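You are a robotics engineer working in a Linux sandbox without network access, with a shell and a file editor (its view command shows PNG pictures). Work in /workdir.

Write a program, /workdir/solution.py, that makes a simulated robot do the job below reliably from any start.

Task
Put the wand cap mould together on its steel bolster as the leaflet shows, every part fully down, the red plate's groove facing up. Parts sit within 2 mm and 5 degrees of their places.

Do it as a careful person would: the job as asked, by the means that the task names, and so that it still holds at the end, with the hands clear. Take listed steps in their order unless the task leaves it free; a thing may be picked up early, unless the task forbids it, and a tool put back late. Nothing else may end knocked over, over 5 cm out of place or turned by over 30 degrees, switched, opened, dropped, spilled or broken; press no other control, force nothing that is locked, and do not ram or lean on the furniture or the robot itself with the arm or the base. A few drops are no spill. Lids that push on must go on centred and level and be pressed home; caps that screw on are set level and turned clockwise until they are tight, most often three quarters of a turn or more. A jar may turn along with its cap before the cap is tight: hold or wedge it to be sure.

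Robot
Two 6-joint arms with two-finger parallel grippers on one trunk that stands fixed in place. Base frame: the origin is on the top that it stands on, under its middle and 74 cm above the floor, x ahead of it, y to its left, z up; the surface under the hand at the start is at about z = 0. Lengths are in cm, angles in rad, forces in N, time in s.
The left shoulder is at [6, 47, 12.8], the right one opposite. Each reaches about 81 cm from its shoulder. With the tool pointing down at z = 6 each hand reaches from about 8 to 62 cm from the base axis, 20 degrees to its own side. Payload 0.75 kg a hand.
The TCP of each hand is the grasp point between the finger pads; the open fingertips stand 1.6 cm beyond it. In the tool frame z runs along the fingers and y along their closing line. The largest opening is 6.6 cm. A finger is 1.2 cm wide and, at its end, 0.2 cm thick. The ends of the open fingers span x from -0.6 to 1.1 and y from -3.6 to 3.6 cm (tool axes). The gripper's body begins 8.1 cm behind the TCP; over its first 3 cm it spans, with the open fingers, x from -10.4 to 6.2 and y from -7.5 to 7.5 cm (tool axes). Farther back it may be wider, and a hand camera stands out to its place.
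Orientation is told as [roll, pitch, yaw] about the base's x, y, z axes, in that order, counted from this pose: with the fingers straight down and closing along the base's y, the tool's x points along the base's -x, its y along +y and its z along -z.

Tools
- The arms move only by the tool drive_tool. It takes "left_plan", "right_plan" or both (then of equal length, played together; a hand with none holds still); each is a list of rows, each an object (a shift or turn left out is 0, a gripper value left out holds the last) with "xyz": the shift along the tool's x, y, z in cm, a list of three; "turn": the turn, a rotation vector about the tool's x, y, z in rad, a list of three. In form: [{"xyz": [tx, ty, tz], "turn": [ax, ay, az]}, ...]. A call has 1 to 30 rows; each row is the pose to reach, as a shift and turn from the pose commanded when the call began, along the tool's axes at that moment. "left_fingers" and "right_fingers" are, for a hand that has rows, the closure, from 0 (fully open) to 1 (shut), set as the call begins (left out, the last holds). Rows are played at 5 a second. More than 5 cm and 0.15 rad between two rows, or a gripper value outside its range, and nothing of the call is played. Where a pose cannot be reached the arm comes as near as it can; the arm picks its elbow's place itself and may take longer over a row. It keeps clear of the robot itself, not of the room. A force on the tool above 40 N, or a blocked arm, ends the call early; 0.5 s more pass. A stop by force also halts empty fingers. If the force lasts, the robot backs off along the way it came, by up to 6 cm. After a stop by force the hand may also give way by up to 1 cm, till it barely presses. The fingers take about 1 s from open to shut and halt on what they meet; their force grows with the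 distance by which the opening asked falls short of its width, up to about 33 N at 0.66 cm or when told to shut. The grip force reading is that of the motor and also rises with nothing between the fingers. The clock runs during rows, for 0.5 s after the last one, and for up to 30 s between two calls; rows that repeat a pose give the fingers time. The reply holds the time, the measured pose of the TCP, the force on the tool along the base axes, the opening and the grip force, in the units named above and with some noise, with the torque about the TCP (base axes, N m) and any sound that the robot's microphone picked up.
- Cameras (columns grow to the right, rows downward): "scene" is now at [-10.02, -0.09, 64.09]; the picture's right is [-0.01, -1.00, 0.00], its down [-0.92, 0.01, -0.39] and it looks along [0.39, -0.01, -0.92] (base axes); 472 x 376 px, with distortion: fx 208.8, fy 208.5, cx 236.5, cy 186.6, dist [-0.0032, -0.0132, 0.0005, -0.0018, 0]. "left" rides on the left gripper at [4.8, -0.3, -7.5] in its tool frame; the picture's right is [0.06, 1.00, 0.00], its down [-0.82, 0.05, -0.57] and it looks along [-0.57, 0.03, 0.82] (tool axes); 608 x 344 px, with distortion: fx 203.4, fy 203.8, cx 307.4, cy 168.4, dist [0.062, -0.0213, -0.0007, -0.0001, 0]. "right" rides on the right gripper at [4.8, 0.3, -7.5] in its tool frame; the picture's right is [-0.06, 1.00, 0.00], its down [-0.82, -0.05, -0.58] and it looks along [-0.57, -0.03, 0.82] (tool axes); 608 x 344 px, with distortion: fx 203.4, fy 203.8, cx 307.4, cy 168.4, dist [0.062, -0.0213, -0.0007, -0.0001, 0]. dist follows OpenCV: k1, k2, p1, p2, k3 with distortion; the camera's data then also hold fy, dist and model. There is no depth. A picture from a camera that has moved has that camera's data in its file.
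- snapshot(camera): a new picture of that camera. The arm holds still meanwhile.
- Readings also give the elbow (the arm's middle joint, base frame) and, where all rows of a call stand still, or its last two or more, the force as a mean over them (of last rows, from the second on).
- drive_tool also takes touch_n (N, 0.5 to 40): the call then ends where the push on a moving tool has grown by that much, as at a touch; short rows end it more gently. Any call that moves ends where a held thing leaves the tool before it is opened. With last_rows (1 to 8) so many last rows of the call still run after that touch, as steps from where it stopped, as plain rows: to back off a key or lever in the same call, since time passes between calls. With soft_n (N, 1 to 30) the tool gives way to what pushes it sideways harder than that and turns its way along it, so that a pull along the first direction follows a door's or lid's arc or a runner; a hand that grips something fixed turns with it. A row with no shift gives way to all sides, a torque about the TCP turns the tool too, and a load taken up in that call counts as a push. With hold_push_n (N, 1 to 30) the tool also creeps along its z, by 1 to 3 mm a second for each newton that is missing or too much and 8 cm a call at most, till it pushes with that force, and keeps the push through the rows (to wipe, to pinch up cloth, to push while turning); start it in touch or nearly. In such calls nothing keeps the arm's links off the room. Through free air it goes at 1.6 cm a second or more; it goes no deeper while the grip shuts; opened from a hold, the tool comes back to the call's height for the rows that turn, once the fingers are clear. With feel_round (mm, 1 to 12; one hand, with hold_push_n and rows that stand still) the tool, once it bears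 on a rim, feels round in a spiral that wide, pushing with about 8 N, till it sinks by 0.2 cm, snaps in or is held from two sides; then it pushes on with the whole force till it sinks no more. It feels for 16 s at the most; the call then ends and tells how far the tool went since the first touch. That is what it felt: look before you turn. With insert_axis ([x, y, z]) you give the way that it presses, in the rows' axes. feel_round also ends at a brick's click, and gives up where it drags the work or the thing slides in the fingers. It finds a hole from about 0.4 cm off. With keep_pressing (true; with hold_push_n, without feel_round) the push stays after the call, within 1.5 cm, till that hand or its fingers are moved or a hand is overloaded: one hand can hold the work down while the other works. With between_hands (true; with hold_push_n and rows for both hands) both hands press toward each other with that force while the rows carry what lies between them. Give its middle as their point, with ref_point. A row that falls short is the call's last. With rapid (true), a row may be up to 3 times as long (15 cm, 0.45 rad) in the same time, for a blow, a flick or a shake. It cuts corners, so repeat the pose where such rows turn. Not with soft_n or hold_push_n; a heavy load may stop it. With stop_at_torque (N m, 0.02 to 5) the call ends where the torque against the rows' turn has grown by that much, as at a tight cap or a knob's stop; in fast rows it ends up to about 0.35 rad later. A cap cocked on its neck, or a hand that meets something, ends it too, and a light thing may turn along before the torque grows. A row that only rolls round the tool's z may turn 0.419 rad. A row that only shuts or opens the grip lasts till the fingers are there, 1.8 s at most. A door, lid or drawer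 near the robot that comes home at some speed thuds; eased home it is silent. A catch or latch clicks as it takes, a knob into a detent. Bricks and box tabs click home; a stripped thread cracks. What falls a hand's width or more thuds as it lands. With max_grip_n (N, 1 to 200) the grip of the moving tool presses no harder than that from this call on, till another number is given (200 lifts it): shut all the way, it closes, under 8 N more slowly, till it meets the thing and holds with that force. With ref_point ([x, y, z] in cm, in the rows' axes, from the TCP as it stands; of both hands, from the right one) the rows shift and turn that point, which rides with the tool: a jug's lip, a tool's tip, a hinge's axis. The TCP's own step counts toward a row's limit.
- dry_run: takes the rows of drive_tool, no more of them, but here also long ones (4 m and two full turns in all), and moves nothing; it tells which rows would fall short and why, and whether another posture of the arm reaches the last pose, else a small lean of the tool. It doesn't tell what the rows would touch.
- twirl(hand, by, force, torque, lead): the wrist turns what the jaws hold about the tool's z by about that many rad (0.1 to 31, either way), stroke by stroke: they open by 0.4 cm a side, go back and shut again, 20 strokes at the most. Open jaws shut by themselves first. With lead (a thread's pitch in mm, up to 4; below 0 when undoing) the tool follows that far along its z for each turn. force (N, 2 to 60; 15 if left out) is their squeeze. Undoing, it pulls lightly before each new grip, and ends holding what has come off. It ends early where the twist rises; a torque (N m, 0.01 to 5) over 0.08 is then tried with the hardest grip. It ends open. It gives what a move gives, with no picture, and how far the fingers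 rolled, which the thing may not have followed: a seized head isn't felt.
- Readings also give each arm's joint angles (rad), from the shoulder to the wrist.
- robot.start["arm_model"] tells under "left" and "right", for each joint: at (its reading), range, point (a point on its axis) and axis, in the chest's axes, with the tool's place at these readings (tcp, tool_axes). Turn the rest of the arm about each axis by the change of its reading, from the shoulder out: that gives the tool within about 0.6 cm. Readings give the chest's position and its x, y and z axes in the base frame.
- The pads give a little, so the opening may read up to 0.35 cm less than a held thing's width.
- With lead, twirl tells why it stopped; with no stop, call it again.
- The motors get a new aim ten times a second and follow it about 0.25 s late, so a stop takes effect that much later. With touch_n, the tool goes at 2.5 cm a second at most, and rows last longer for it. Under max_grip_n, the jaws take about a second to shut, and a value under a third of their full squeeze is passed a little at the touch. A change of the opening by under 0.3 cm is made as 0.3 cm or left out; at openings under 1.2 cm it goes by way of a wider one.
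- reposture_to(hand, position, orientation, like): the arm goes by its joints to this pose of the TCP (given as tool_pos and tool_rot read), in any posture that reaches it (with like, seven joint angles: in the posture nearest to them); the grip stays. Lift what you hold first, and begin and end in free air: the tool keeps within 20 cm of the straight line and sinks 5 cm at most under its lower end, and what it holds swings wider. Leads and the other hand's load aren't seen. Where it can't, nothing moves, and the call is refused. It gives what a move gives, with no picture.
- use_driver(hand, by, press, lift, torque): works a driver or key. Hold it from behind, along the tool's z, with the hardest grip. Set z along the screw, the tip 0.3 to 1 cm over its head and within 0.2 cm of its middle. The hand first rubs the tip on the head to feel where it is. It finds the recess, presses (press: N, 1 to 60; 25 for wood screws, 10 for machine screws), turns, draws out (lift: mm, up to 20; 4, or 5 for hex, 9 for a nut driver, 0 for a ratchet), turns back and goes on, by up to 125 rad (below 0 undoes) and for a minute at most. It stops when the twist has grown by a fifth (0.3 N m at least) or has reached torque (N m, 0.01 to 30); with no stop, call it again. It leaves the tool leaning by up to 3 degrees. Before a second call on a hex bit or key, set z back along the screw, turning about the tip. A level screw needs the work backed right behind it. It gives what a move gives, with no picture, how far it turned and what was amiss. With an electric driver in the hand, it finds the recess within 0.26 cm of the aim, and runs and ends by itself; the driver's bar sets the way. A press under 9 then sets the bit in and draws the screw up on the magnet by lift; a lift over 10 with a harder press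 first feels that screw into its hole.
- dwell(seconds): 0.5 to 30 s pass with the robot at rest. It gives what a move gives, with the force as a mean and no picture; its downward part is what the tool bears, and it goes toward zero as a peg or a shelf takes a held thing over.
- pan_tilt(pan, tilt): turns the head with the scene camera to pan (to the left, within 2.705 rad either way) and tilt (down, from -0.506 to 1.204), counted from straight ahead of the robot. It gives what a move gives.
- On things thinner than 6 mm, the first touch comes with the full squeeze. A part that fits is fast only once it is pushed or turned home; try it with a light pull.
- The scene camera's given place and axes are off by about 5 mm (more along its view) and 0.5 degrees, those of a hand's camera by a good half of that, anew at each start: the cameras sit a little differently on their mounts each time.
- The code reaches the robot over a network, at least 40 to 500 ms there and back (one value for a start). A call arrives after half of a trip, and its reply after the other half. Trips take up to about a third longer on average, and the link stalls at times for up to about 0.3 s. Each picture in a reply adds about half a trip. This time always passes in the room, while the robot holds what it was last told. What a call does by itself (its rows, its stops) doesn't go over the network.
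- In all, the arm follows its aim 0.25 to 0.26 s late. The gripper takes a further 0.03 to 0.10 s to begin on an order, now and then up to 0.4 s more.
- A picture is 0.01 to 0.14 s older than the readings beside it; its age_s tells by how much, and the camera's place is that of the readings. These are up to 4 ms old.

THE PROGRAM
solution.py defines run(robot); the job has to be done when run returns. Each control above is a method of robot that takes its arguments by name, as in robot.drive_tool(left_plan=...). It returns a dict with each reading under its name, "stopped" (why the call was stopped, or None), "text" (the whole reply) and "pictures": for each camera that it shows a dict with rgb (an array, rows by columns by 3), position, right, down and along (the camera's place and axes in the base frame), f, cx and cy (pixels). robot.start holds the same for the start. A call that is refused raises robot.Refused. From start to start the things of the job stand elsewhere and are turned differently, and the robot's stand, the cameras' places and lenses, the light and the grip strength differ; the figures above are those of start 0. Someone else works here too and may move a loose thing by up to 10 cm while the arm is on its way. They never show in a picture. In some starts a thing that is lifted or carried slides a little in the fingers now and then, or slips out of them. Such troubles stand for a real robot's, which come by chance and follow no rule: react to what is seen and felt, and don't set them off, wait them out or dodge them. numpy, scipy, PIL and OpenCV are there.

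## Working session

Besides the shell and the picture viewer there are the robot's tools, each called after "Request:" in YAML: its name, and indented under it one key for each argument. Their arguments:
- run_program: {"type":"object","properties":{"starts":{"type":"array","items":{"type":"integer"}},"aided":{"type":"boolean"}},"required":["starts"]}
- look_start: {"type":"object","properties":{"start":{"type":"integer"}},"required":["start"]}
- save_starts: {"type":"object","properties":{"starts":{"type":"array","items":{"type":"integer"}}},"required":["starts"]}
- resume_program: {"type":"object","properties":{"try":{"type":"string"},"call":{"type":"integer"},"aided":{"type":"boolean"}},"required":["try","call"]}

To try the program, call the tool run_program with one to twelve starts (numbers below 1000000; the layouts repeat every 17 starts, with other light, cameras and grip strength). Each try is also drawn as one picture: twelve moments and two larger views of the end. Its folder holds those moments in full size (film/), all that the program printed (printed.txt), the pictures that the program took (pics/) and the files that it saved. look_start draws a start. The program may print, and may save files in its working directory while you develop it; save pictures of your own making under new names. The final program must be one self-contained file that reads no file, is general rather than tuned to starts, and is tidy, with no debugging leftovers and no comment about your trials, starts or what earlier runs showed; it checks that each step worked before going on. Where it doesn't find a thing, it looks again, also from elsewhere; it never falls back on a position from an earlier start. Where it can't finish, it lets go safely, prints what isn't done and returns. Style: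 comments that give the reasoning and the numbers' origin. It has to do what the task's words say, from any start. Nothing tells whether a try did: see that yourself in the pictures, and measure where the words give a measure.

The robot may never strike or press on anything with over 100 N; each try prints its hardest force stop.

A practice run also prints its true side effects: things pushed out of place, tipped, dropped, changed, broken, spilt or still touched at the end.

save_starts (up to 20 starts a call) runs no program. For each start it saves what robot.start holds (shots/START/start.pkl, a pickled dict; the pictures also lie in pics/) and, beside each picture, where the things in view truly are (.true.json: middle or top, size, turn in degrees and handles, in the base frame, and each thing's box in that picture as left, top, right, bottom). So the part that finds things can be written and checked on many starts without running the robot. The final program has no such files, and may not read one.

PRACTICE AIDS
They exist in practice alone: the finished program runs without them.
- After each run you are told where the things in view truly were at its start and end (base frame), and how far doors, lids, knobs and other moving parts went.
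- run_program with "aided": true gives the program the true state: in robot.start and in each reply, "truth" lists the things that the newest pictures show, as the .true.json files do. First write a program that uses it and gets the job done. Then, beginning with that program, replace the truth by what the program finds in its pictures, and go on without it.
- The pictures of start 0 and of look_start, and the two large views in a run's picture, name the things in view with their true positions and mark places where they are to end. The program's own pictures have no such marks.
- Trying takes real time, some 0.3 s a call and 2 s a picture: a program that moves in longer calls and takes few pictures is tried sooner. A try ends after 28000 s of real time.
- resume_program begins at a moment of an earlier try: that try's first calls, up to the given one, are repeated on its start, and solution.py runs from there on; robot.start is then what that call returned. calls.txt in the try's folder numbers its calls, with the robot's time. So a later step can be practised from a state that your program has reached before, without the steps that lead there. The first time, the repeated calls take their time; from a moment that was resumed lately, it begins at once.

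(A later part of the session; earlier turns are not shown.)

View /workdir/view/a.png

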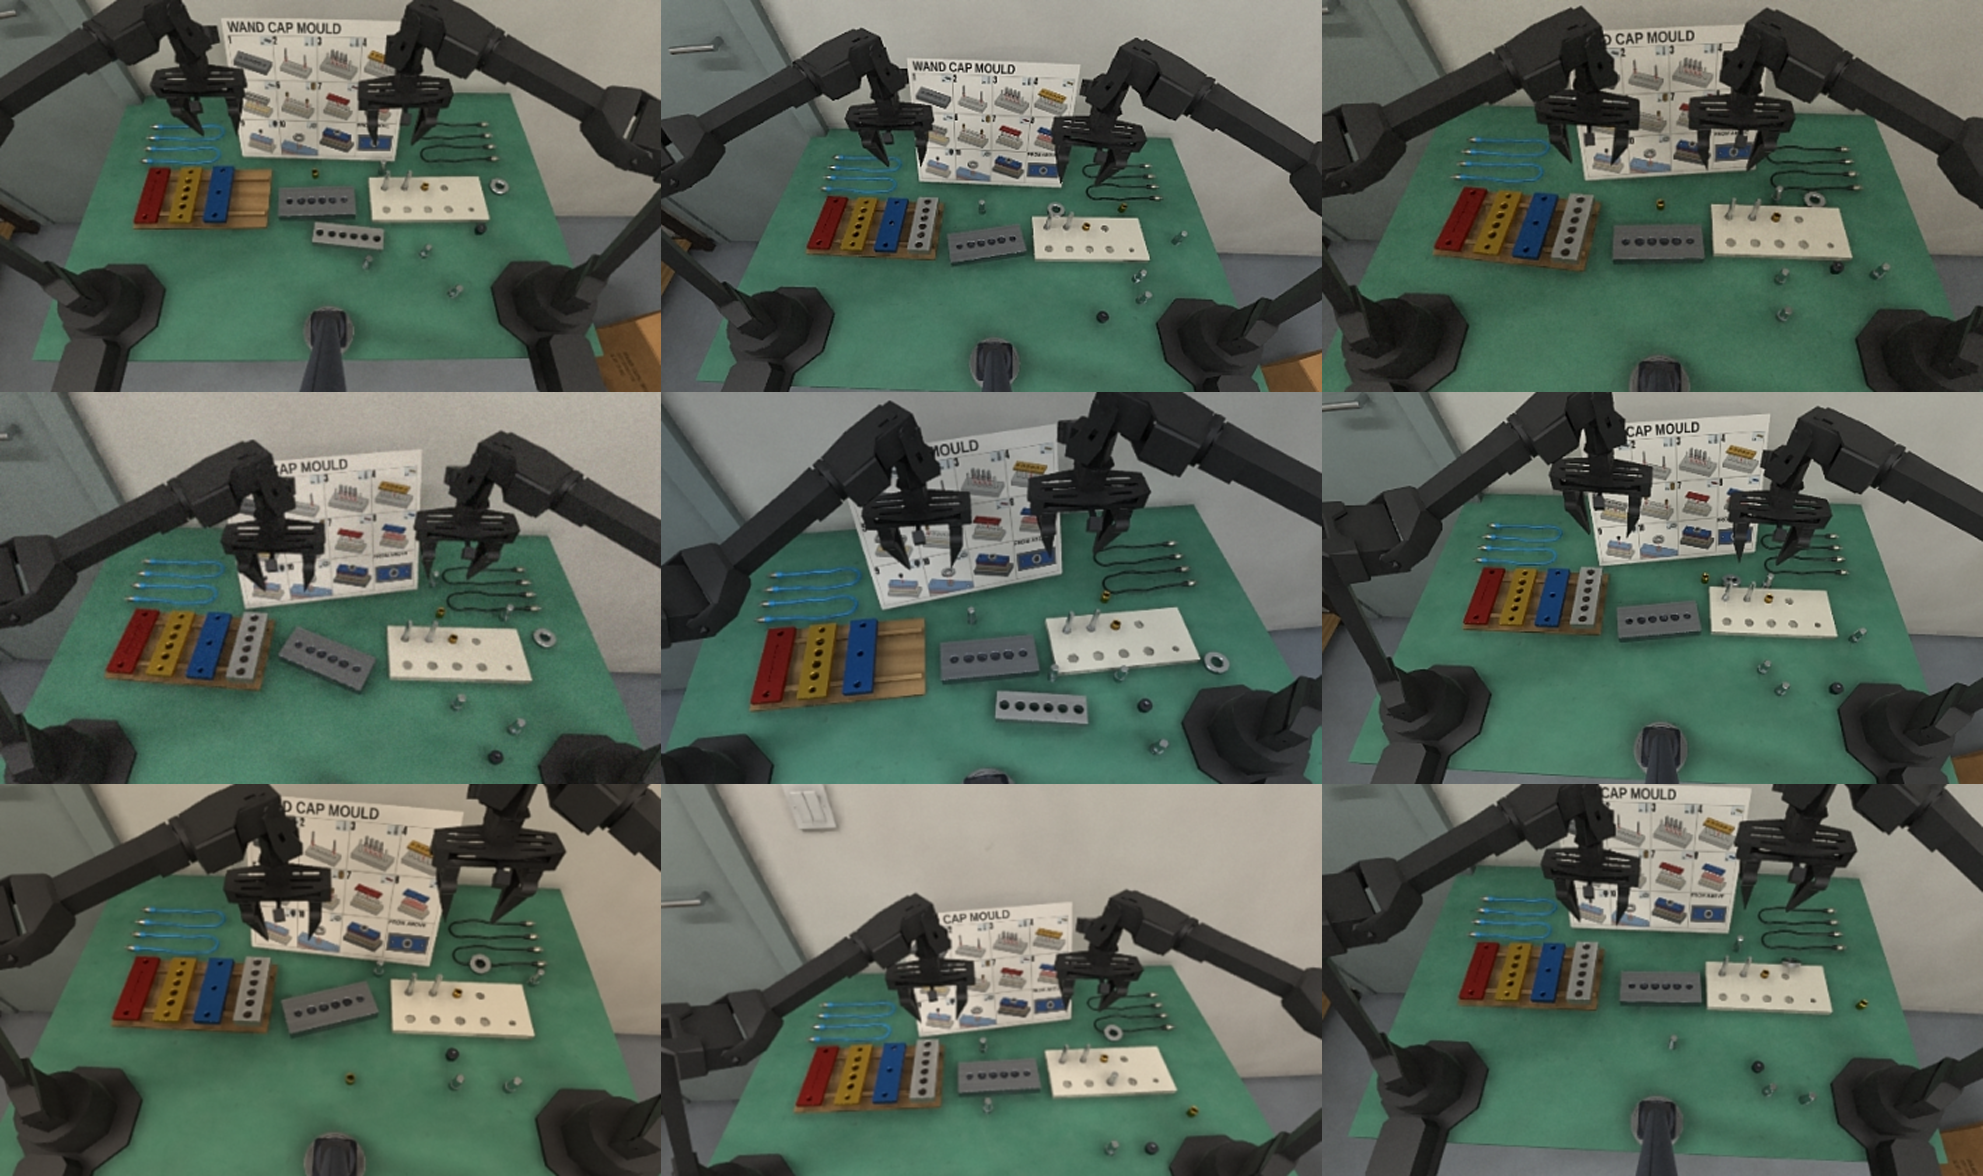

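View /workdir/view/b.png

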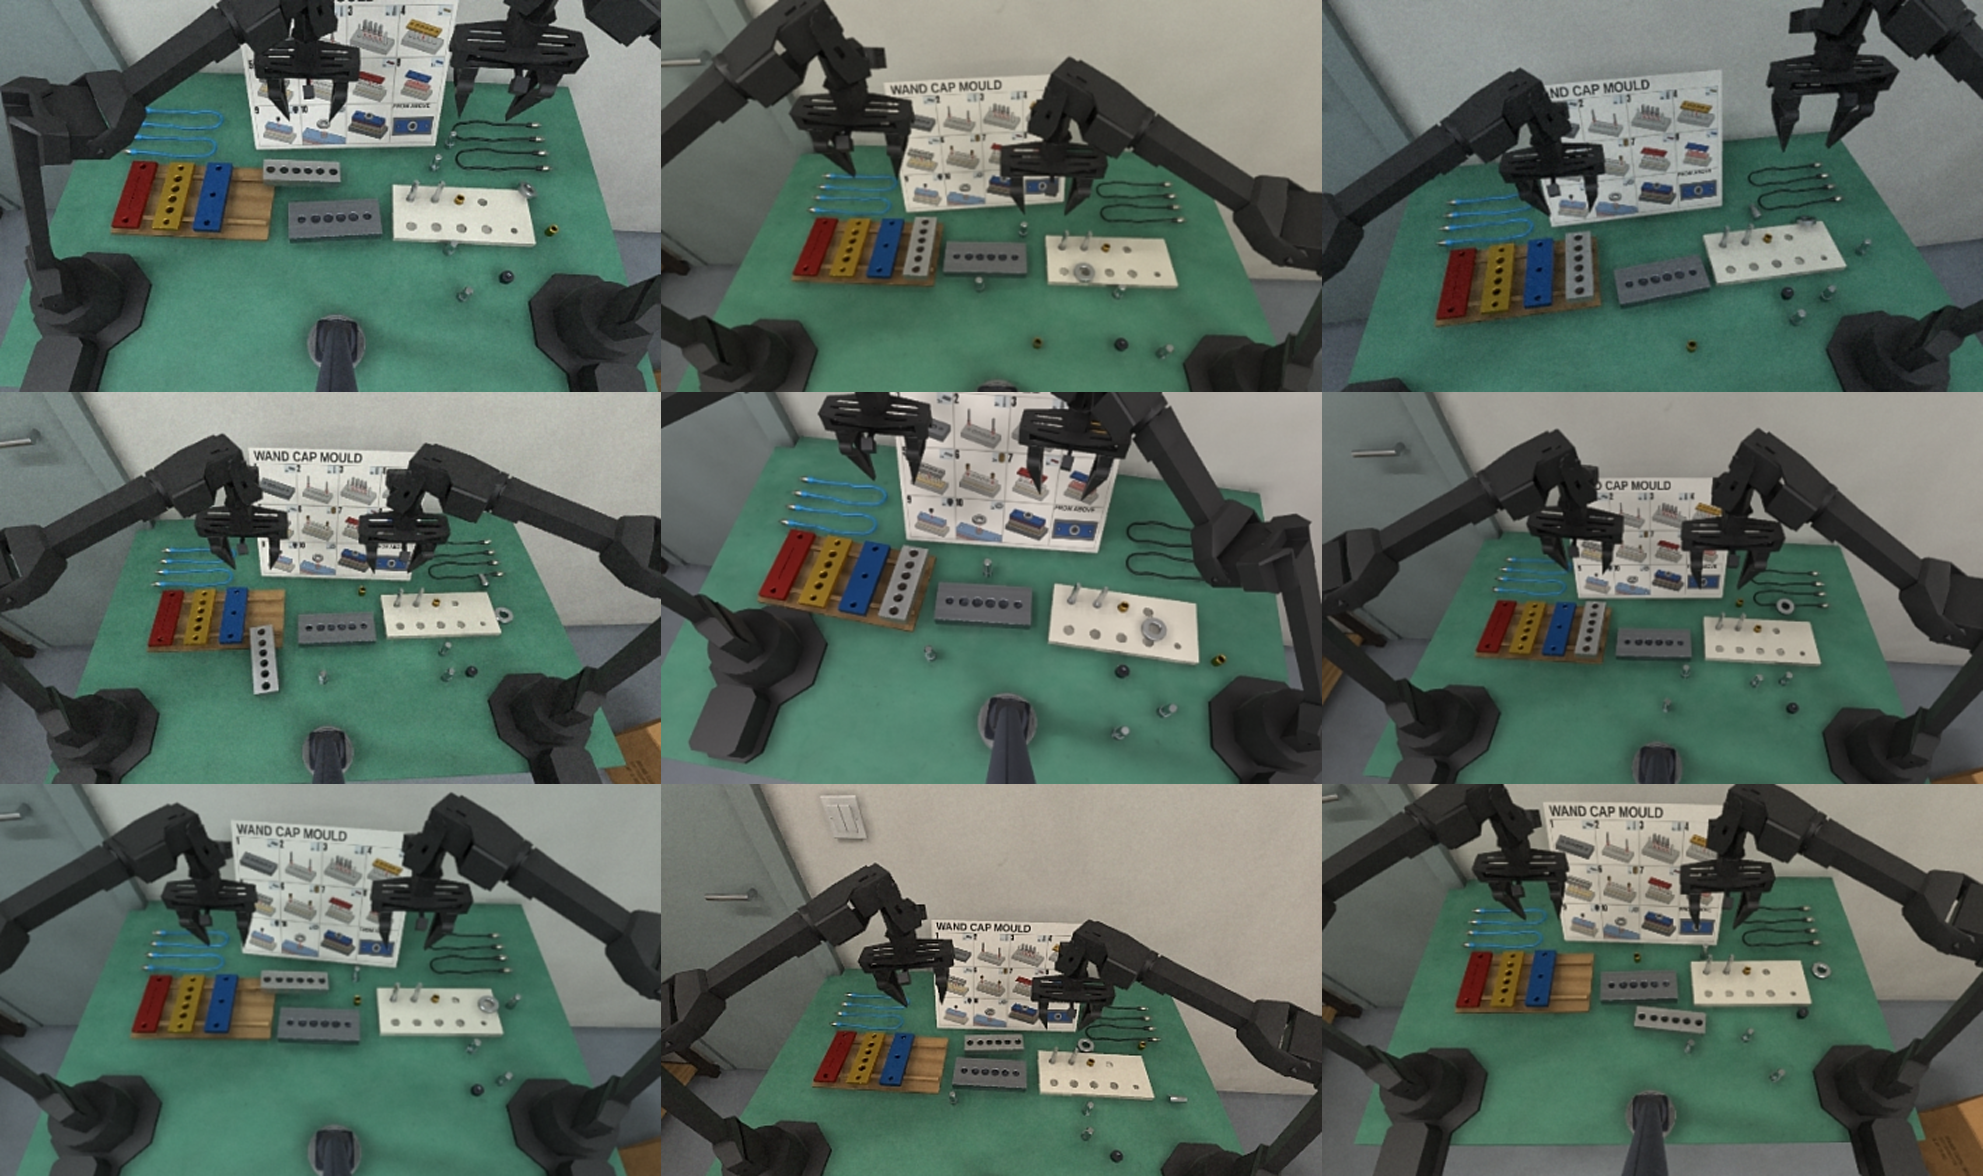

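```bash
cd /workdir; python3 -c "
import cv2,json,numpy as np
for s in range(17):
    T={}
    for c in ('scene','left','right'):
        d=json.load(open(f'shots/{s}/pics/000_{c}.true.json'))
        for t in d['things']: T[(t['name'],tuple(t['centre']))]=t
    print('--',s, len(T))
    out=[]
    for t in T.values():
        n=t['name']
        if n in('gold stripper plate','blue top plate') and t['tilt']==0: continue
        out.append('%s(%.1f,%.1f,%.1f%s%s)'%(''.join(w[:3] for w in n.split()[:2]),*t['centre'], ' y%d'%t['yaw'] if ('plate' in n or 'bol' in n or 'rack' in n) else '', ' TILT%d'%t['tilt'] if t['tilt'] else ''))
    print('  ',' '.join(out))
"
```

```text
-- 0 16
   moubol(32.4,2.9,1.2 y-89) silcav(22.6,-4.7,1.1 y-97) redrun(34.8,44.5,2.1 y0) corpin(15.6,-8.9,2.3) corpin(43.0,-14.4,2.3) corpin(8.6,-27.7,2.3) corpin(18.3,-22.5,2.3) guipil(36.8,-14.5,4.1) guibus(36.8,-24.9,1.7) guipil(36.8,-19.7,4.1) guibus(41.8,3.5,1.1) sprbus(24.1,-36.6,1.4) locrin(37.7,-45.0,0.6) plaboa(34.8,31.7,0.8 y-90)
-- 1 16
   moubol(29.3,2.8,1.2 y-78) silcav(34.0,19.2,2.7 y-1) redrun(34.5,44.7,2.1 y-1) corpin(32.6,-47.4,2.3) corpin(40.8,4.4,2.3) corpin(15.5,-34.2,2.3) corpin(21.1,-34.4,2.3) guipil(35.2,-13.1,4.1) guibus(35.4,-23.5,1.7) guipil(35.3,-18.3,4.1) guibus(42.7,-34.9,1.1) sprbus(10.7,-23.9,1.4) locrin(41.7,-16.2,0.6) plaboa(34.2,31.9,0.8 y-91)
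-- 2 16
   moubol(29.2,1.1,1.2 y-87) silcav(31.9,19.2,2.7 y-5) redrun(34.0,44.6,2.1 y-5) corpin(23.8,-44.1,2.3) corpin(43.0,-25.9,2.3) corpin(21.9,-24.0,2.3) corpin(14.0,-23.3,2.3) guipil(36.8,-14.5,4.1) guibus(36.8,-24.9,1.7) guipil(36.8,-19.7,4.1) guibus(39.8,0.8,1.1) sprbus(24.5,-35.6,1.4) locrin(42.8,-35.0,0.6) corrac(33.8,-25.3,0.7 y-90)
-- 3 16
   moubol(31.1,2.5,1.2 y-114) silcav(33.0,19.1,2.7 y-3) redrun(34.3,44.6,2.1 y-3) corpin(44.2,-38.1,2.3) corpin(54.2,-22.8,2.3) corpin(16.8,-33.6,2.3) corpin(21.4,-23.5,2.3) guipil(36.8,-14.5,4.1) guibus(36.8,-24.9,1.7) guipil(36.8,-19.7,4.1) guibus(44.6,-23.4,1.1) sprbus(11.0,-28.6,1.4) locrin(38.6,-45.9,0.6) corrac(33.8,-25.3,0.7 y-90)
-- 4 16
   moubol(26.8,-2.7,1.2 y-90) silcav(15.3,-11.3,1.1 y-100) redrun(29.8,39.5,2.1 y0) corpin(37.1,0.0,2.3) corpin(22.0,-14.8,2.3) corpin(20.4,-27.7,2.3) corpin(5.9,-30.3,2.3) guipil(31.8,-19.5,4.1) guibus(31.8,-29.9,1.7) guipil(31.8,-24.7,4.1) guibus(39.8,-30.0,1.1) sprbus(13.6,-30.3,1.4) locrin(21.5,-48.1,0.6) moulea(54.9,0.2,13.3)
-- 5 16
   moubol(29.6,1.7,1.2 y-81) silcav(34.8,19.0,2.7 y0) redrun(34.8,44.5,2.1 y0) corpin(27.3,-43.9,2.3) corpin(41.8,-25.2,2.3) corpin(18.4,-21.8,2.3) corpin(13.6,-25.0,2.3) guipil(36.8,-14.5,4.1) guibus(36.8,-24.9,1.7) guipil(36.8,-19.7,4.1) guibus(42.9,-9.7,1.1) sprbus(14.2,-36.4,1.4) locrin(42.4,-16.4,1.3 TILT19) corrac(33.8,-25.3,0.7 y-90)
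-- 6 16
   moubol(31.8,2.5,1.2 y-72) silcav(34.8,18.9,2.7 y0) redrun(34.8,44.4,2.1 y0) corpin(42.5,-8.1,2.3) corpin(41.6,-42.9,2.3) corpin(15.9,-22.3,2.3) corpin(15.9,-32.7,2.3) guipil(36.8,-14.5,4.1) guibus(36.8,-24.9,1.7) guipil(36.8,-19.7,4.1) guibus(16.0,-2.3,1.1) sprbus(21.8,-22.1,1.4) locrin(45.9,-31.4,1.0 TILT12) moulea(56.9,0.1,13.3)
-- 7 16
   moubol(32.7,-3.3,1.2 y-89) silcav(34.8,13.9,2.7 y0) redrun(34.8,39.4,2.1 y0) corpin(24.7,-0.5,2.3) corpin(41.9,0.1,2.3) corpin(30.0,-29.9,2.9) corpin(14.1,-25.5,2.3) guipil(36.6,-19.4,4.1) guibus(36.6,-29.8,1.7) guipil(36.6,-24.6,4.1) guibus(21.7,-46.2,1.1) sprbus(13.6,-33.7,1.4) locrin(45.4,-34.7,0.9 TILT10) corrac(33.6,-30.3,0.7 y-90)
-- 8 16
   moubol(31.8,0.4,1.2 y-88) silcav(34.8,19.0,2.7 y0) redrun(34.8,44.5,2.1 y0) corpin(17.6,-2.9,2.3) corpin(45.6,-18.9,2.3) corpin(7.8,-22.9,2.3) corpin(6.3,-30.5,2.3) guipil(36.8,-14.5,4.1) guibus(36.8,-24.9,1.7) guipil(36.8,-19.7,4.1) guibus(29.7,-47.3,1.1) sprbus(12.7,-20.9,1.4) locrin(40.8,-31.7,1.7 TILT33) plaboa(34.8,31.7,0.8 y-90)
-- 9 16
   moubol(25.8,1.6,1.2 y-84) silcav(36.8,9.3,2.0 y95 TILT6) redrun(29.8,44.5,2.1 y0) corpin(47.7,-24.3,2.3) corpin(41.0,-20.4,2.3) corpin(10.6,-23.8,2.3) corpin(20.2,-22.0,2.3) guipil(31.8,-14.5,4.1) guibus(31.8,-24.9,1.7) guipil(31.8,-19.7,4.1) guibus(25.8,-43.8,1.1) sprbus(14.5,-32.4,1.4) locrin(35.3,-40.2,1.5 TILT25) moulea(55.6,0.6,13.3)
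-- 10 16
   moubol(32.8,3.7,1.2 y-89) silcav(34.8,19.0,2.7 y0) redrun(34.8,44.5,2.1 y0) corpin(25.5,4.8,2.3) corpin(41.3,-5.2,2.3) corpin(24.9,-26.0,2.3) corpin(12.0,-32.7,2.3) guipil(36.8,-14.5,4.1) guibus(36.8,-24.9,1.7) guipil(36.8,-19.7,4.1) guibus(13.0,-7.7,1.1) sprbus(13.1,-24.4,1.4) locrin(29.7,-18.9,2.0) corrac(33.8,-25.3,0.7 y-90)
-- 11 16
   moubol(29.4,-7.9,1.2 y-86) silcav(34.8,9.0,2.7 y0) redrun(34.8,34.5,2.1 y0) corpin(31.0,-53.9,2.3) corpin(45.7,-33.6,0.9 TILT95) corpin(16.6,-33.0,2.3) corpin(20.9,-41.0,2.3) guipil(36.6,-23.1,4.1) guibus(36.6,-33.5,1.7) guipil(36.6,-28.3,4.1) guibus(14.3,-11.4,1.1) sprbus(22.2,-32.9,1.4) locrin(40.7,-44.4,1.7 TILT34) plaboa(34.8,21.7,0.8 y-90)
-- 12 16
   moubol(29.9,-3.2,1.2 y-90) silcav(21.8,14.1,2.0 y7 TILT6) redrun(34.8,39.5,2.1 y0) corpin(44.7,-45.3,0.9 TILT95) corpin(16.6,0.4,2.3) corpin(16.0,-28.2,2.3) corpin(22.8,-29.0,2.3) guipil(36.8,-19.5,4.1) guibus(36.8,-29.9,1.7) guipil(36.8,-24.7,4.1) guibus(41.9,-10.8,1.1) sprbus(16.7,-34.0,1.4) locrin(33.0,-47.4,0.6) plaboa(34.8,26.7,0.8 y-90)
-- 13 16
   moubol(23.0,7.9,1.2 y-85) silcav(24.5,24.2,2.7 y-3) redrun(25.7,49.7,2.1 y-3) corpin(31.3,8.5,2.3) corpin(10.8,16.2,2.3) corpin(6.8,-28.1,2.3) corpin(1.6,-19.9,2.3) guipil(26.8,-9.5,4.1) guibus(26.8,-19.9,1.7) guipil(26.8,-14.7,4.1) guibus(18.5,-38.7,1.1) sprbus(13.0,-20.0,1.4) locrin(22.7,-25.9,2.0) moulea(48.2,7.3,13.3)
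-- 14 16
   moubol(30.5,2.5,1.2 y-88) silcav(33.5,19.1,2.7 y0) redrun(33.4,44.6,2.1 y0) corpin(13.8,-1.5,2.3) corpin(22.6,-5.7,2.3) corpin(21.2,-22.8,2.3) corpin(22.2,-29.8,2.3) guipil(36.8,-14.5,4.1) guibus(36.8,-24.9,1.7) guipil(36.8,-19.7,4.1) guibus(46.1,-21.2,1.1) sprbus(14.9,-30.2,1.4) locrin(45.7,-34.0,1.0 TILT11) plaboa(33.4,31.8,0.8 y-90)
-- 15 16
   moubol(29.1,3.7,1.2 y-92) silcav(41.3,10.2,2.0 y94 TILT7) redrun(34.8,44.5,2.1 y0) corpin(35.9,-44.0,2.3) corpin(44.1,-5.5,2.3) corpin(23.4,-31.6,2.3) corpin(15.6,-36.7,2.3) guipil(36.8,-14.5,4.1) guibus(36.8,-24.9,1.7) guipil(36.8,-19.7,4.1) guibus(36.5,-5.6,1.1) sprbus(13.0,-30.4,1.4) locrin(35.2,-37.7,2.0) plaboa(34.8,31.7,0.8 y-90)
-- 16 16
   moubol(31.8,2.3,1.2 y-90) silcav(42.0,1.8,1.1 y-85) redrun(34.8,44.5,2.1 y0) corpin(27.4,-45.8,0.9 TILT95) corpin(23.8,11.0,2.3) corpin(22.9,-22.0,2.3) corpin(16.6,-21.0,2.3) guipil(36.8,-14.5,4.1) guibus(36.8,-24.9,1.7) guipil(36.8,-19.7,4.1) guibus(44.1,-41.0,1.1) sprbus(11.9,-26.7,1.4) locrin(43.6,-24.8,0.6) corrac(33.8,-25.3,0.7 y-90)
```

```bash
cd /workdir; cat > dev/base.py <<'EOF'
import numpy as np, cv2, pickle
from scipy.spatial.transform import Rotation as Rot
R0=np.diag([-1.,1,-1])
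def rpy2R(r): return Rot.from_euler('xyz',r).as_matrix()@R0
def R2rpy(R): return Rot.from_matrix(R@R0).as_euler('xyz')
class Rig:
    def __init__(s,robot):
        s.r=robot; s.last=robot.start; s.n=0
        s.cmd={h:s.pose(h) for h in('left','right')}
    def pose(s,h): return np.array(s.last[h+'_tool_pos'],float), rpy2R(s.last[h+'_tool_rot'])
    def move(s,h,p,R,step=3.0,rstep=0.12,fingers=None,hold=0,**kw):
        p0,Rc=s.cmd[h]; p=np.array(p,float)
        d=Rc.T@(p-p0); w=Rot.from_matrix(Rc.T@R).as_rotvec()
        n=int(max(1,np.ceil(np.linalg.norm(d)/step),np.ceil(np.linalg.norm(w)/rstep)))
        rows=[{'xyz':list(d*(i+1)/n),'turn':list(w*(i+1)/n)} for i in range(n)]
        rows+=[rows[-1]]*hold
        a={h+'_plan':rows}
        if fingers is not None: a[h+'_fingers']=fingers
        s.last=s.r.drive_tool(**a,**kw); s.cmd[h]=(p,R)
        pm,Rm=s.pose(h)
        print(h,'t',s.last['time_s'],'cmd',p.round(2),'err',(pm-p).round(2),'rerr',np.degrees(Rot.from_matrix(Rm@R.T).as_rotvec()).round(2),'F',s.last[h+'_ft_force'],'w',s.last[h+'_gripper_width'],'stop',s.last['stopped'],list(s.last['pictures']))
        return s.last
    def snap(s,c,tag=''):
        r=s.r.snapshot(camera=c); s.n+=1
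        pickle.dump(r,open('snap_%03d_%s%s.pkl'%(s.n,c,tag),'wb'))
        return r
EOF
cat dev/base.py > solution.py; cat >> solution.py <<'EOF'
def run(robot):
    g=Rig(robot)
    r=g.move('left',[30,30,25],rpy2R([0,0,0]))
    print(r['text']); print(r.keys())
    for y in (-8,7):
        for z,x in ((27,50),(15,46)):
            g.move('right',[x,y,z],rpy2R([0,-0.6,0]))
            r=g.snap('right')
    print(r['text']); print(r.keys())
    g.move('right',[30,2,15],rpy2R([0,0.0,0])); g.snap('right')
    g.move('right',[33,2,8],rpy2R([0,0.0,0])); g.snap('right')
    g.move('right',[33,2,12],rpy2R([0,0.5,0])); g.snap('right')
    g.move('right',[33,-20,16],rpy2R([0,0.0,0])); g.snap('right')
    g.move('right',[33,-18,11],rpy2R([0,0.0,0])); g.snap('right')
    g.move('right',[18,-22,12],rpy2R([0,0.0,0])); g.snap('right')
    g.move('right',[18,-22,7],rpy2R([0,0.0,0])); g.snap('right')
    g.move('right',[24,-36,7],rpy2R([0,0.0,0])); g.snap('right')
    g.move('right',[24,-36,4.5],rpy2R([0,0.0,0])); g.snap('right')
    g.move('right',[37,-45,7],rpy2R([0,0.0,0])); g.snap('right')
    g.move('right',[37,-45,3.5],rpy2R([0,0.0,0])); g.snap('right')
    g.move('right',[30,-45,20],rpy2R([0,0.0,0])); 
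    g.move('left',[36,42,9],rpy2R([0,0.3,0])); g.snap('left')
    g.move('left',[36,30,9],rpy2R([0,0.3,0])); g.snap('left')
    g.move('left',[25,35,25],rpy2R([0,0.0,0])); g.snap('scene')
EOF
```

```text
(no output)
```

Request:
run_program:
  starts: [0]
  aided: true

```text
start 0: the program ran to its end; ended at 40 s after 38 calls; force stops 3, the hardest at 50 N; side effects: none; picture: runs/003_start0/film.png
truly, at the start (base frame, cm): mould bolster middle [32.4, 2.9, 1.2], turned -89.0 degrees; gold stripper plate middle [34.8, 36.0, 2.1], turned 0.0 degrees; silver cavity plate middle [22.6, -4.7, 1.1], turned -97.0 degrees; red runner plate middle [34.8, 44.5, 2.1], turned 0.0 degrees; blue top plate middle [34.8, 27.5, 2.3], turned 0.0 degrees; core pin middle [15.6, -8.9, 2.3], turned -10.0 degrees; core pin middle [43.0, -14.4, 2.3], turned 23.0 degrees; core pin middle [8.6, -27.7, 2.3], turned -112.0 degrees; core pin middle [18.3, -22.5, 2.3], turned -127.0 degrees; guide pillar middle [36.8, -14.5, 4.1], turned -90.0 degrees; guide bush middle [36.8, -24.9, 1.7], turned -90.0 degrees; guide pillar middle [36.8, -19.7, 4.1], turned -90.0 degrees; guide bush middle [41.8, 3.5, 1.1], turned 3.0 degrees; sprue bush middle [24.1, -36.6, 1.4], turned -138.0 degrees; locating ring middle [37.7, -45.0, 0.6], turned -167.0 degrees; plate board middle [34.8, 31.7, 0.8], turned -90.0 degrees
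truly, at the end (base frame, cm): mould bolster middle [32.4, 2.9, 1.2], turned -89.0 degrees; gold stripper plate middle [34.8, 36.0, 2.1], turned 0.0 degrees; silver cavity plate middle [22.6, -4.7, 1.1], turned -97.0 degrees; red runner plate middle [34.8, 44.5, 2.1], turned 0.0 degrees; blue top plate middle [34.8, 27.5, 2.3], turned 0.0 degrees; core pin middle [15.6, -8.9, 2.3], turned -10.0 degrees; core pin middle [43.0, -14.4, 2.3], turned 23.0 degrees; core pin middle [8.6, -27.7, 2.3], turned -112.0 degrees; core pin middle [18.3, -22.5, 2.3], turned -127.0 degrees; guide pillar middle [37.1, -14.0, 4.1], turned -88.0 degrees; guide bush middle [37.4, -24.4, 1.7], turned -88.0 degrees; guide pillar middle [37.2, -19.2, 4.1], turned -88.0 degrees; guide bush middle [41.8, 3.5, 1.1], turned 3.0 degrees; sprue bush middle [24.1, -36.6, 1.4], turned -138.0 degrees; locating ring middle [37.7, -45.0, 0.6], turned -167.0 degrees; plate board middle [34.8, 31.7, 0.8], turned -90.0 degrees
F [-7.6, -11.5, -2.5] w 6.6 stop None []
right t 9.6 cmd [46.  7. 15.] err [-2.   -7.91 -8.08] rerr [-1.58  1.08 -0.25] F [10.8, 19.1, -1.3] w 6.6 stop None []
taken
dict_keys(['stopped', 'text', 'taken', 'truth', 'pictures'])
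right t 11.9 cmd [30.  2. 15.] err [-1.59 -7.71 -7.27] rerr [-1.03  0.   -0.11] F [8.2, 13.2, -1.7] w 6.6 stop None []
right t 13.6 cmd [33.  2.  8.] err [-2.59 -7.23 -4.02] rerr [ 2.01 -0.95  1.11] F [-1.9, -0.4, 22.9] w 6.51 stop None []
right t 15.7 cmd [33.  2. 12.] err [-2.23 -8.02 -6.05] rerr [-0.1  -0.74  0.23] F [-12.0, -13.5, -0.2] w 6.6 stop None []
right t 18.4 cmd [ 33. -20.  16.] err [-1.99 -7.65 -6.79] rerr [ 0.11  1.09 -0.  ] F [8.9, 7.5, 0.0] w 6.6 stop None []
right t 19.9 cmd [ 33. -18.  11.] err [-1.74 -7.84 -5.64] rerr [ 0.92 -0.4   0.12] F [2.5, 0.0, 4.5] w 6.6 stop None []
right t 22.1 cmd [ 18. -22.  12.] err [-1.88 -7.87 -6.45] rerr [ 0.29 -0.11 -0.06] F [5.4, 8.0, -2.3] w 6.6 stop None []
right t 23.9 cmd [ 18. -22.   7.] err [-1.82 -7.67 -5.35] rerr [ 0.97 -0.74  0.01] F [0.9, 0.2, 6.8] w 6.6 stop stopped in row 2 (right hand): the force on the tool passed its limit at 44 N (the readings are from after the stop); the commanded pose is now the measured one []
right t 25.4 cmd [ 24. -36.   7.] err [-6.24  3.1  -5.29] rerr [ 2.   -0.71 -1.02] F [-1.8, 13.0, 8.9] w 6.51 stop None []
right t 26.7 cmd [ 24.  -36.    4.5] err [-6.2   3.07 -2.79] rerr [ 2.06 -0.82 -1.02] F [3.3, 1.4, 5.1] w 6.6 stop stopped in row 1 (right hand): the force on the tool passed its limit at 50 N (the readings are from after the stop); the commanded pose is now the measured one []
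right t 29.0 cmd [ 37. -45.   7.] err [-6.82  2.99 -2.89] rerr [ 2.52 -0.82 -0.78] F [-8.6, -0.1, -0.9] w 6.6 stop None []
right t 30.7 cmd [ 37.  -45.    3.5] err [-5.31  3.26 -0.59] rerr [ 3.3  -3.52 -0.7 ] F [1.4, 0.5, -0.6] w 6.6 stop stopped in row 2 (right hand): the force on the tool passed its limit at 49 N (the readings are from after the stop); the commanded pose is now the measured one []
right t 32.9 cmd [ 30. -45.  20.] err [-6.4   2.23 -1.64] rerr [ 3.2  -2.42 -0.33] F [0.7, -2.1, -7.0] w 6.6 stop None []
left t 35.1 cmd [36. 42.  9.] err [ 0.15 -0.18  0.43] rerr [-0.38 -0.17  0.12] F [-1.4, 0.0, 4.1] w 6.6 stop None []
left t 36.9 cmd [36. 30.  9.] err [0.   0.31 0.01] rerr [-0.27  0.12 -0.2 ] F [-9.8, 5.6, -1.9] w 6.6 stop None []
left t 39.4 cmd [25. 35. 25.] err [ 0.21 -0.33 -0.3 ] rerr [0.   0.92 0.  ] F [4.0, -1.3, -1.0] w 6.6 stop None []
```

```bash
cd /workdir/runs/003_start0; ls . pics | head -80 | tr '\n' ' '; head -30 printed.txt; head -12 calls.txt
```

```text
.: calls.txt film film.png pics printed.txt snap_001_right.pkl snap_002_right.pkl snap_003_right.pkl snap_004_right.pkl snap_005_right.pkl snap_006_right.pkl snap_007_right.pkl snap_008_right.pkl snap_009_right.pkl snap_010_right.pkl snap_011_right.pkl snap_012_right.pkl snap_013_right.pkl snap_014_right.pkl snap_015_right.pkl snap_016_left.pkl snap_017_left.pkl snap_018_scene.pkl solution.py  pics: 000_left.json 000_left.png 000_right.json 000_right.png 000_scene.json 000_scene.png 003_right.json 003_right.png 006_right.json 006_right.png 008_right.json 008_right.png 010_right.json 010_right.png 013_right.json 013_right.png 015_right.json 015_right.png 017_right.json 017_right.png 020_right.json 020_right.png 022_right.json 022_right.png 024_right.json 024_right.png 027_right.json 027_right.png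 029_right.json 029_right.png 031_right.json 031_right.png 034_right.json 034_right.png 036_right.json 036_right.png 040_left.json 040_left.png 042_left.json 042_left.png 044_scene.json 044_scene.png left t 1.4 cmd [30. 30. 25.] err [ 0.41 -0.32  0.06] rerr [ 0.    0.11 -0.17] F [8.1, -7.4, 4.7] w 6.6 stop None []
time_s: 1.4
left_tool_pos: [30.41, 29.68, 25.06]
left_tool_rot: [0.0, 0.002, -0.003]
left_ft_force: [8.1, -7.4, 4.7]
left_wrist_torque: [-0.12, -0.3, 0.02]
left_gripper_width: 6.6
left_grasp_force: 0.0
left_joint angles: [0.616, -0.195, 0.0, 1.71, 0.002, 1.628, 0.613]
left_elbow: [6.0, 47.01, 43.39]
right_tool_pos: [33.08, -12.8, 21.71]
right_tool_rot: [-0.01, 0.007, 0.002]
right_ft_force: [1.0, 0.1, 2.1]
right_wrist_torque: [-0.15, 0.15, 0.03]
right_gripper_width: 6.6
right_grasp_force: 0.0
right_joint angles: [0.901, 0.278, 0.0, 1.237, 0.0, 1.639, 0.899]
right_elbow: [14.59, -36.11, 40.01]
left joints allow a turn about the tool's z of: [3.665, -2.443]
chest position: [-0.0, 0.0, 12.79]
chest axes: [[1.0, 0.0, 0.0], [0.0, 1.0, 0.0], [0.0, 0.0, 1.0]]
head pan, tilt: [-0.014, 1.166]
dict_keys(['stopped', 'text', 'time_s', 'left_tool_pos', 'left_tool_rot', 'left_ft_force', 'left_wrist_torque', 'left_gripper_width', 'left_grasp_force', 'left_joint angles', 'left_elbow', 'right_tool_pos', 'right_tool_rot', 'right_ft_force', 'right_wrist_torque', 'right_gripper_width', 'right_grasp_force', 'right_joint angles', 'right_elbow', "left joints allow a turn about the tool's z of", 'chest position', 'chest axes', 'head pan, tilt', 'truth', 'pictures'])
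right t 3.5 cmd [50. -8. 27.] err [-0.51  0.03  0.14] rerr [ 0.14  0.57 -0.02] F [-14.3, -16.6, -9.5] w 6.6 stop None []
right t 5.7 cmd [46. -8. 15.] err [ 0.13 -0.01 -1.47] rerr [-1.29  1.25 -0.34] F [12.7, 16.0, 0.3] w 6.6 stop None []
right t 7.5 cmd [50.  7. 27.] err [-2.17 -8.   -6.03] rerr [-0.    0.   -0.17] F [-7.6, -11.5, -2.5] w 6.6 stop None []
right t 9.6 cmd [46.  7. 15.] err [-2.   -7.91 -8.08] rerr [-1.58  1.08 -0.25] F [10.8, 19.1, -1.3] w 6.6 stop None []
taken
dict_keys(['stopped', 'text', 'taken', 'truth', 'pictures'])
right t 11.9 cmd [30.  2. 15.] err [-1.59 -7.71 -7.27] rerr [-1.03  0.   -0.11] F [8.2, 13.2, -1.7] w 6.6 stop None []
1 1.4 s drive_tool
2 3.5 s drive_tool
3 3.8 s snapshot
4 5.7 s drive_tool
5 5.9 s snapshot
6 7.5 s drive_tool
7 7.8 s snapshot
8 9.6 s drive_tool
9 9.8 s snapshot
10 11.9 s drive_tool
11 12.1 s snapshot
12 13.6 s drive_tool
```

View /workdir/runs/003_start0/film.png

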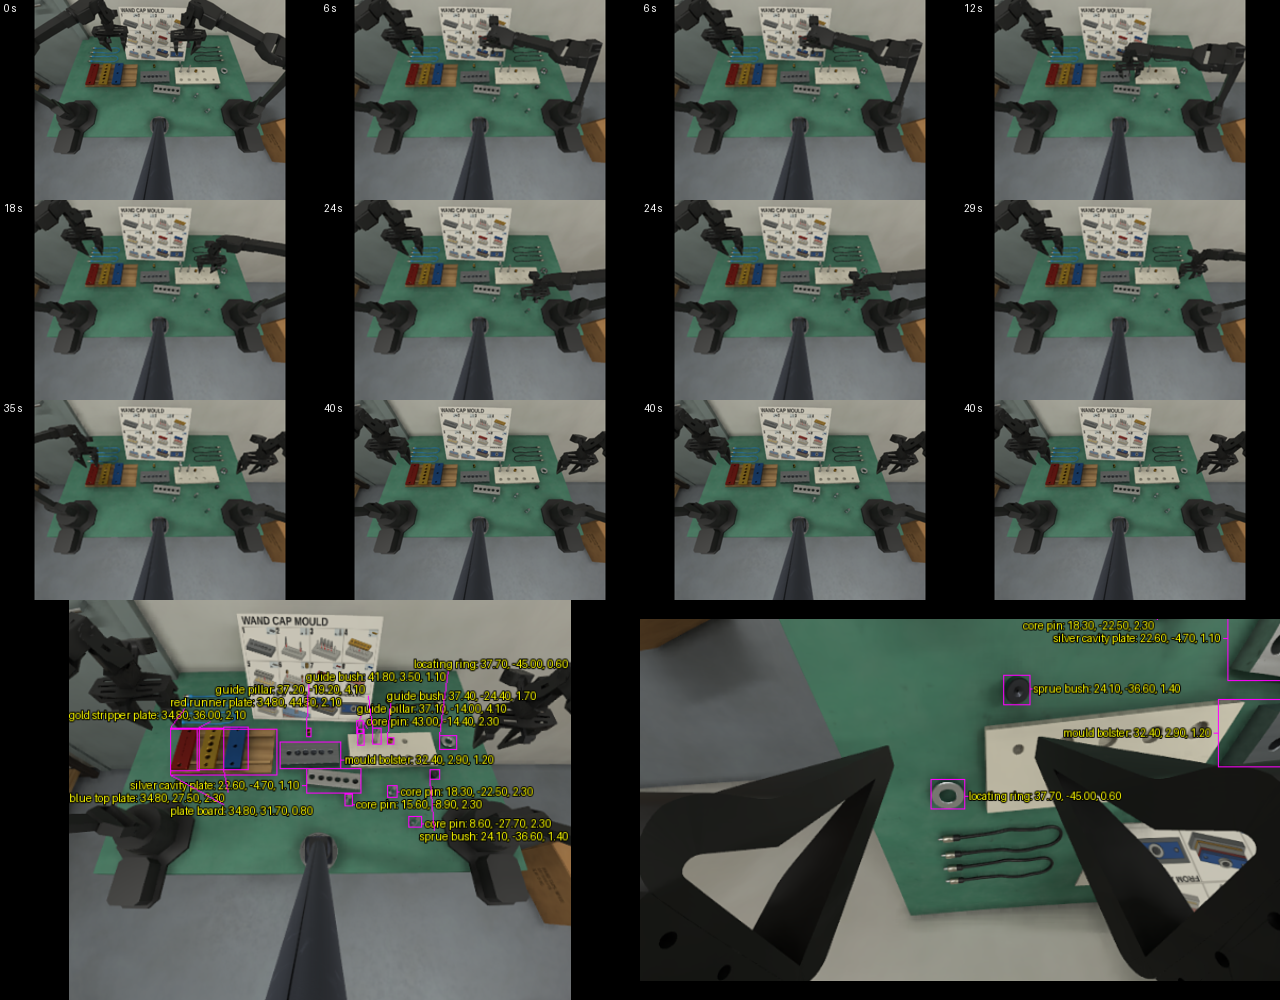

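```bash
cd /workdir/runs/003_start0; python3 -c "
import cv2,numpy as np
ims=[cv2.resize(cv2.imread(f'pics/{n}_right.png')[::-1,::-1],None,fx=1.6,fy=1.6,interpolation=cv2.INTER_CUBIC) for n in ('003','006','008','010')]
cv2.imwrite('/workdir/view/a.png',np.vstack([np.hstack(ims[i*2:i*2+2]) for i in range(2)]))
im=cv2.imread('pics/044_scene.png')[10:100,150:310]
cv2.imwrite('/workdir/view/b.png',cv2.resize(im,None,fx=6,fy=6,interpolation=cv2.INTER_CUBIC))
"
```

```text
(no output)
```

View /workdir/view/a.png

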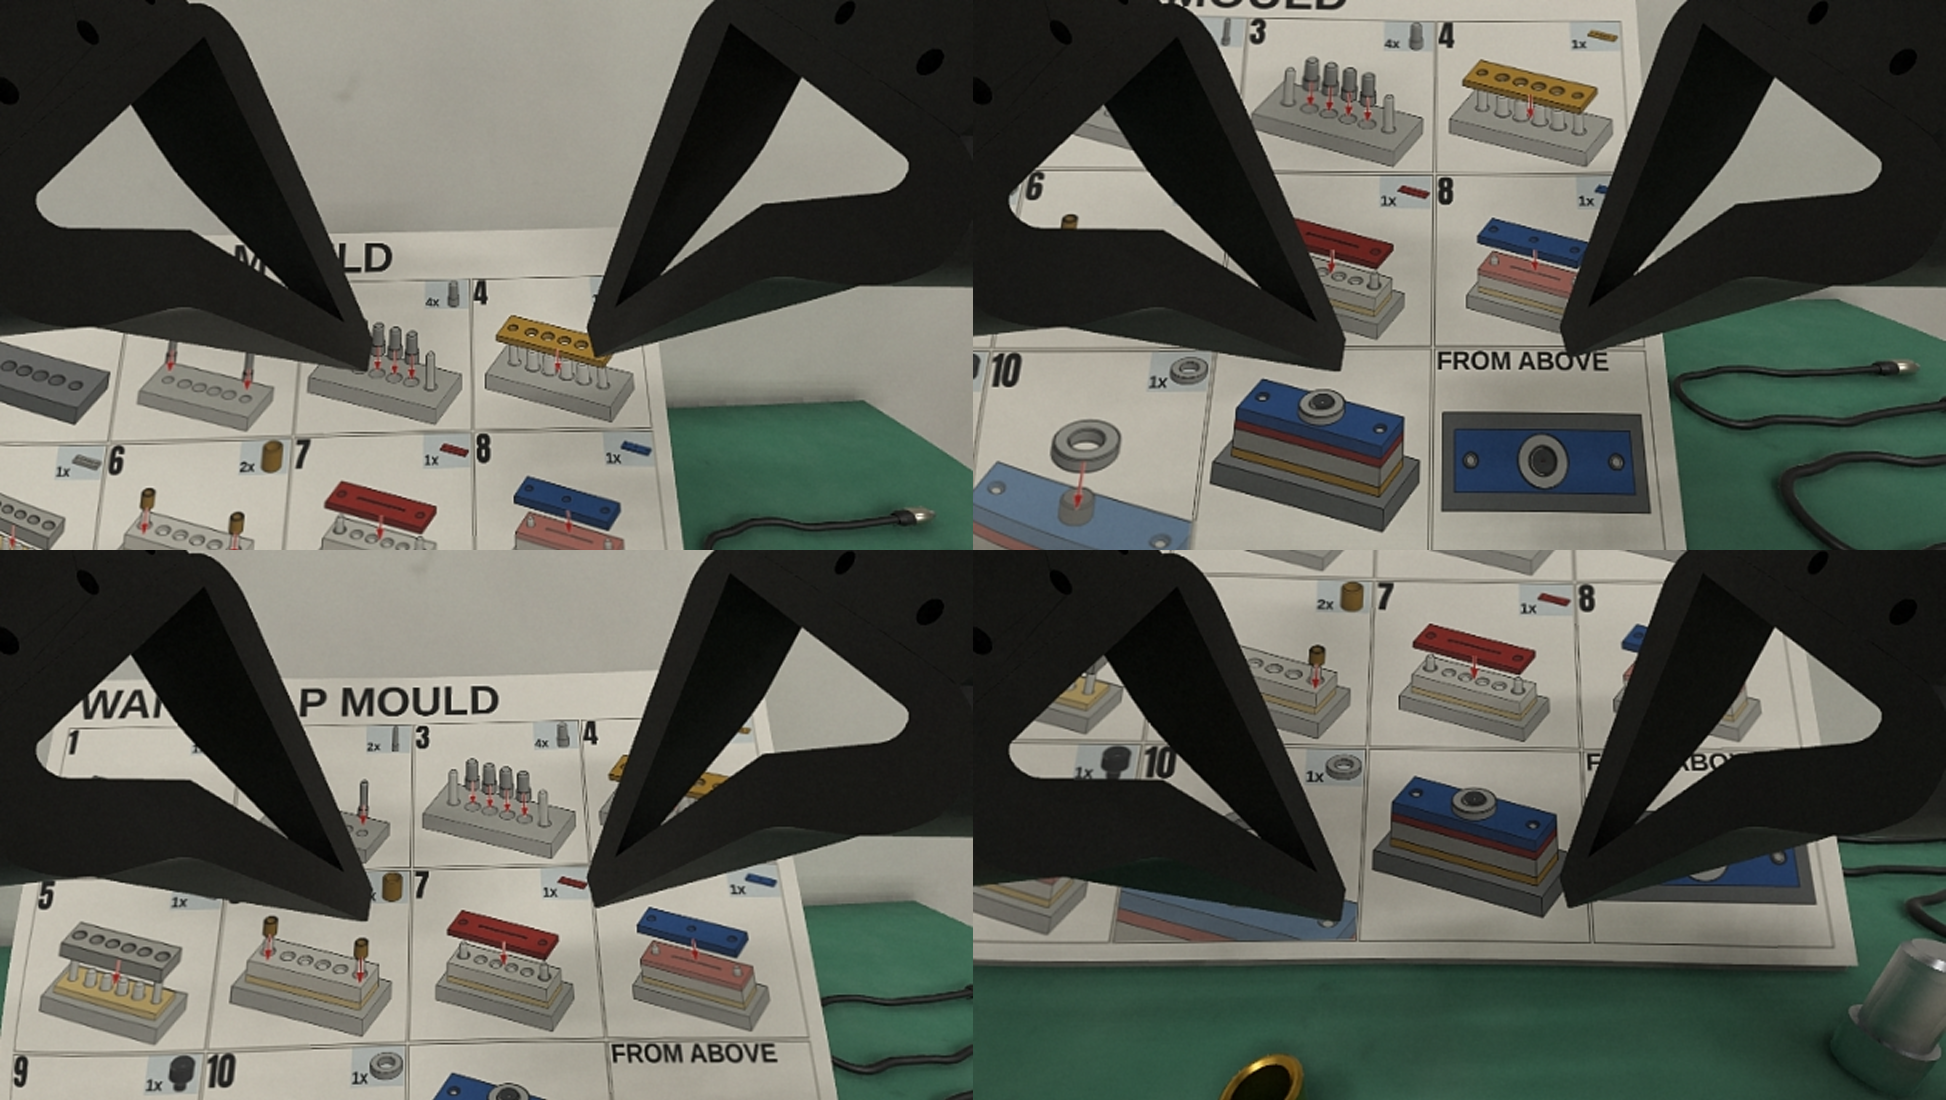

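```bash
cd /workdir/runs/003_start0; python3 -c "
import cv2,numpy as np
ims=[cv2.resize(cv2.imread(f'pics/{n}.png')[::-1,::-1],None,fx=1.08,fy=1.08,interpolation=cv2.INTER_CUBIC) for n in ('013_right','015_right','017_right','020_right','022_right','024_right','029_right','034_right','036_right','040_left','042_left','027_right')]
cv2.imwrite('/workdir/view/a.png',np.vstack([np.hstack(ims[i*3:i*3+3]) for i in range(4)]))
"
```

```text
(no output)
```

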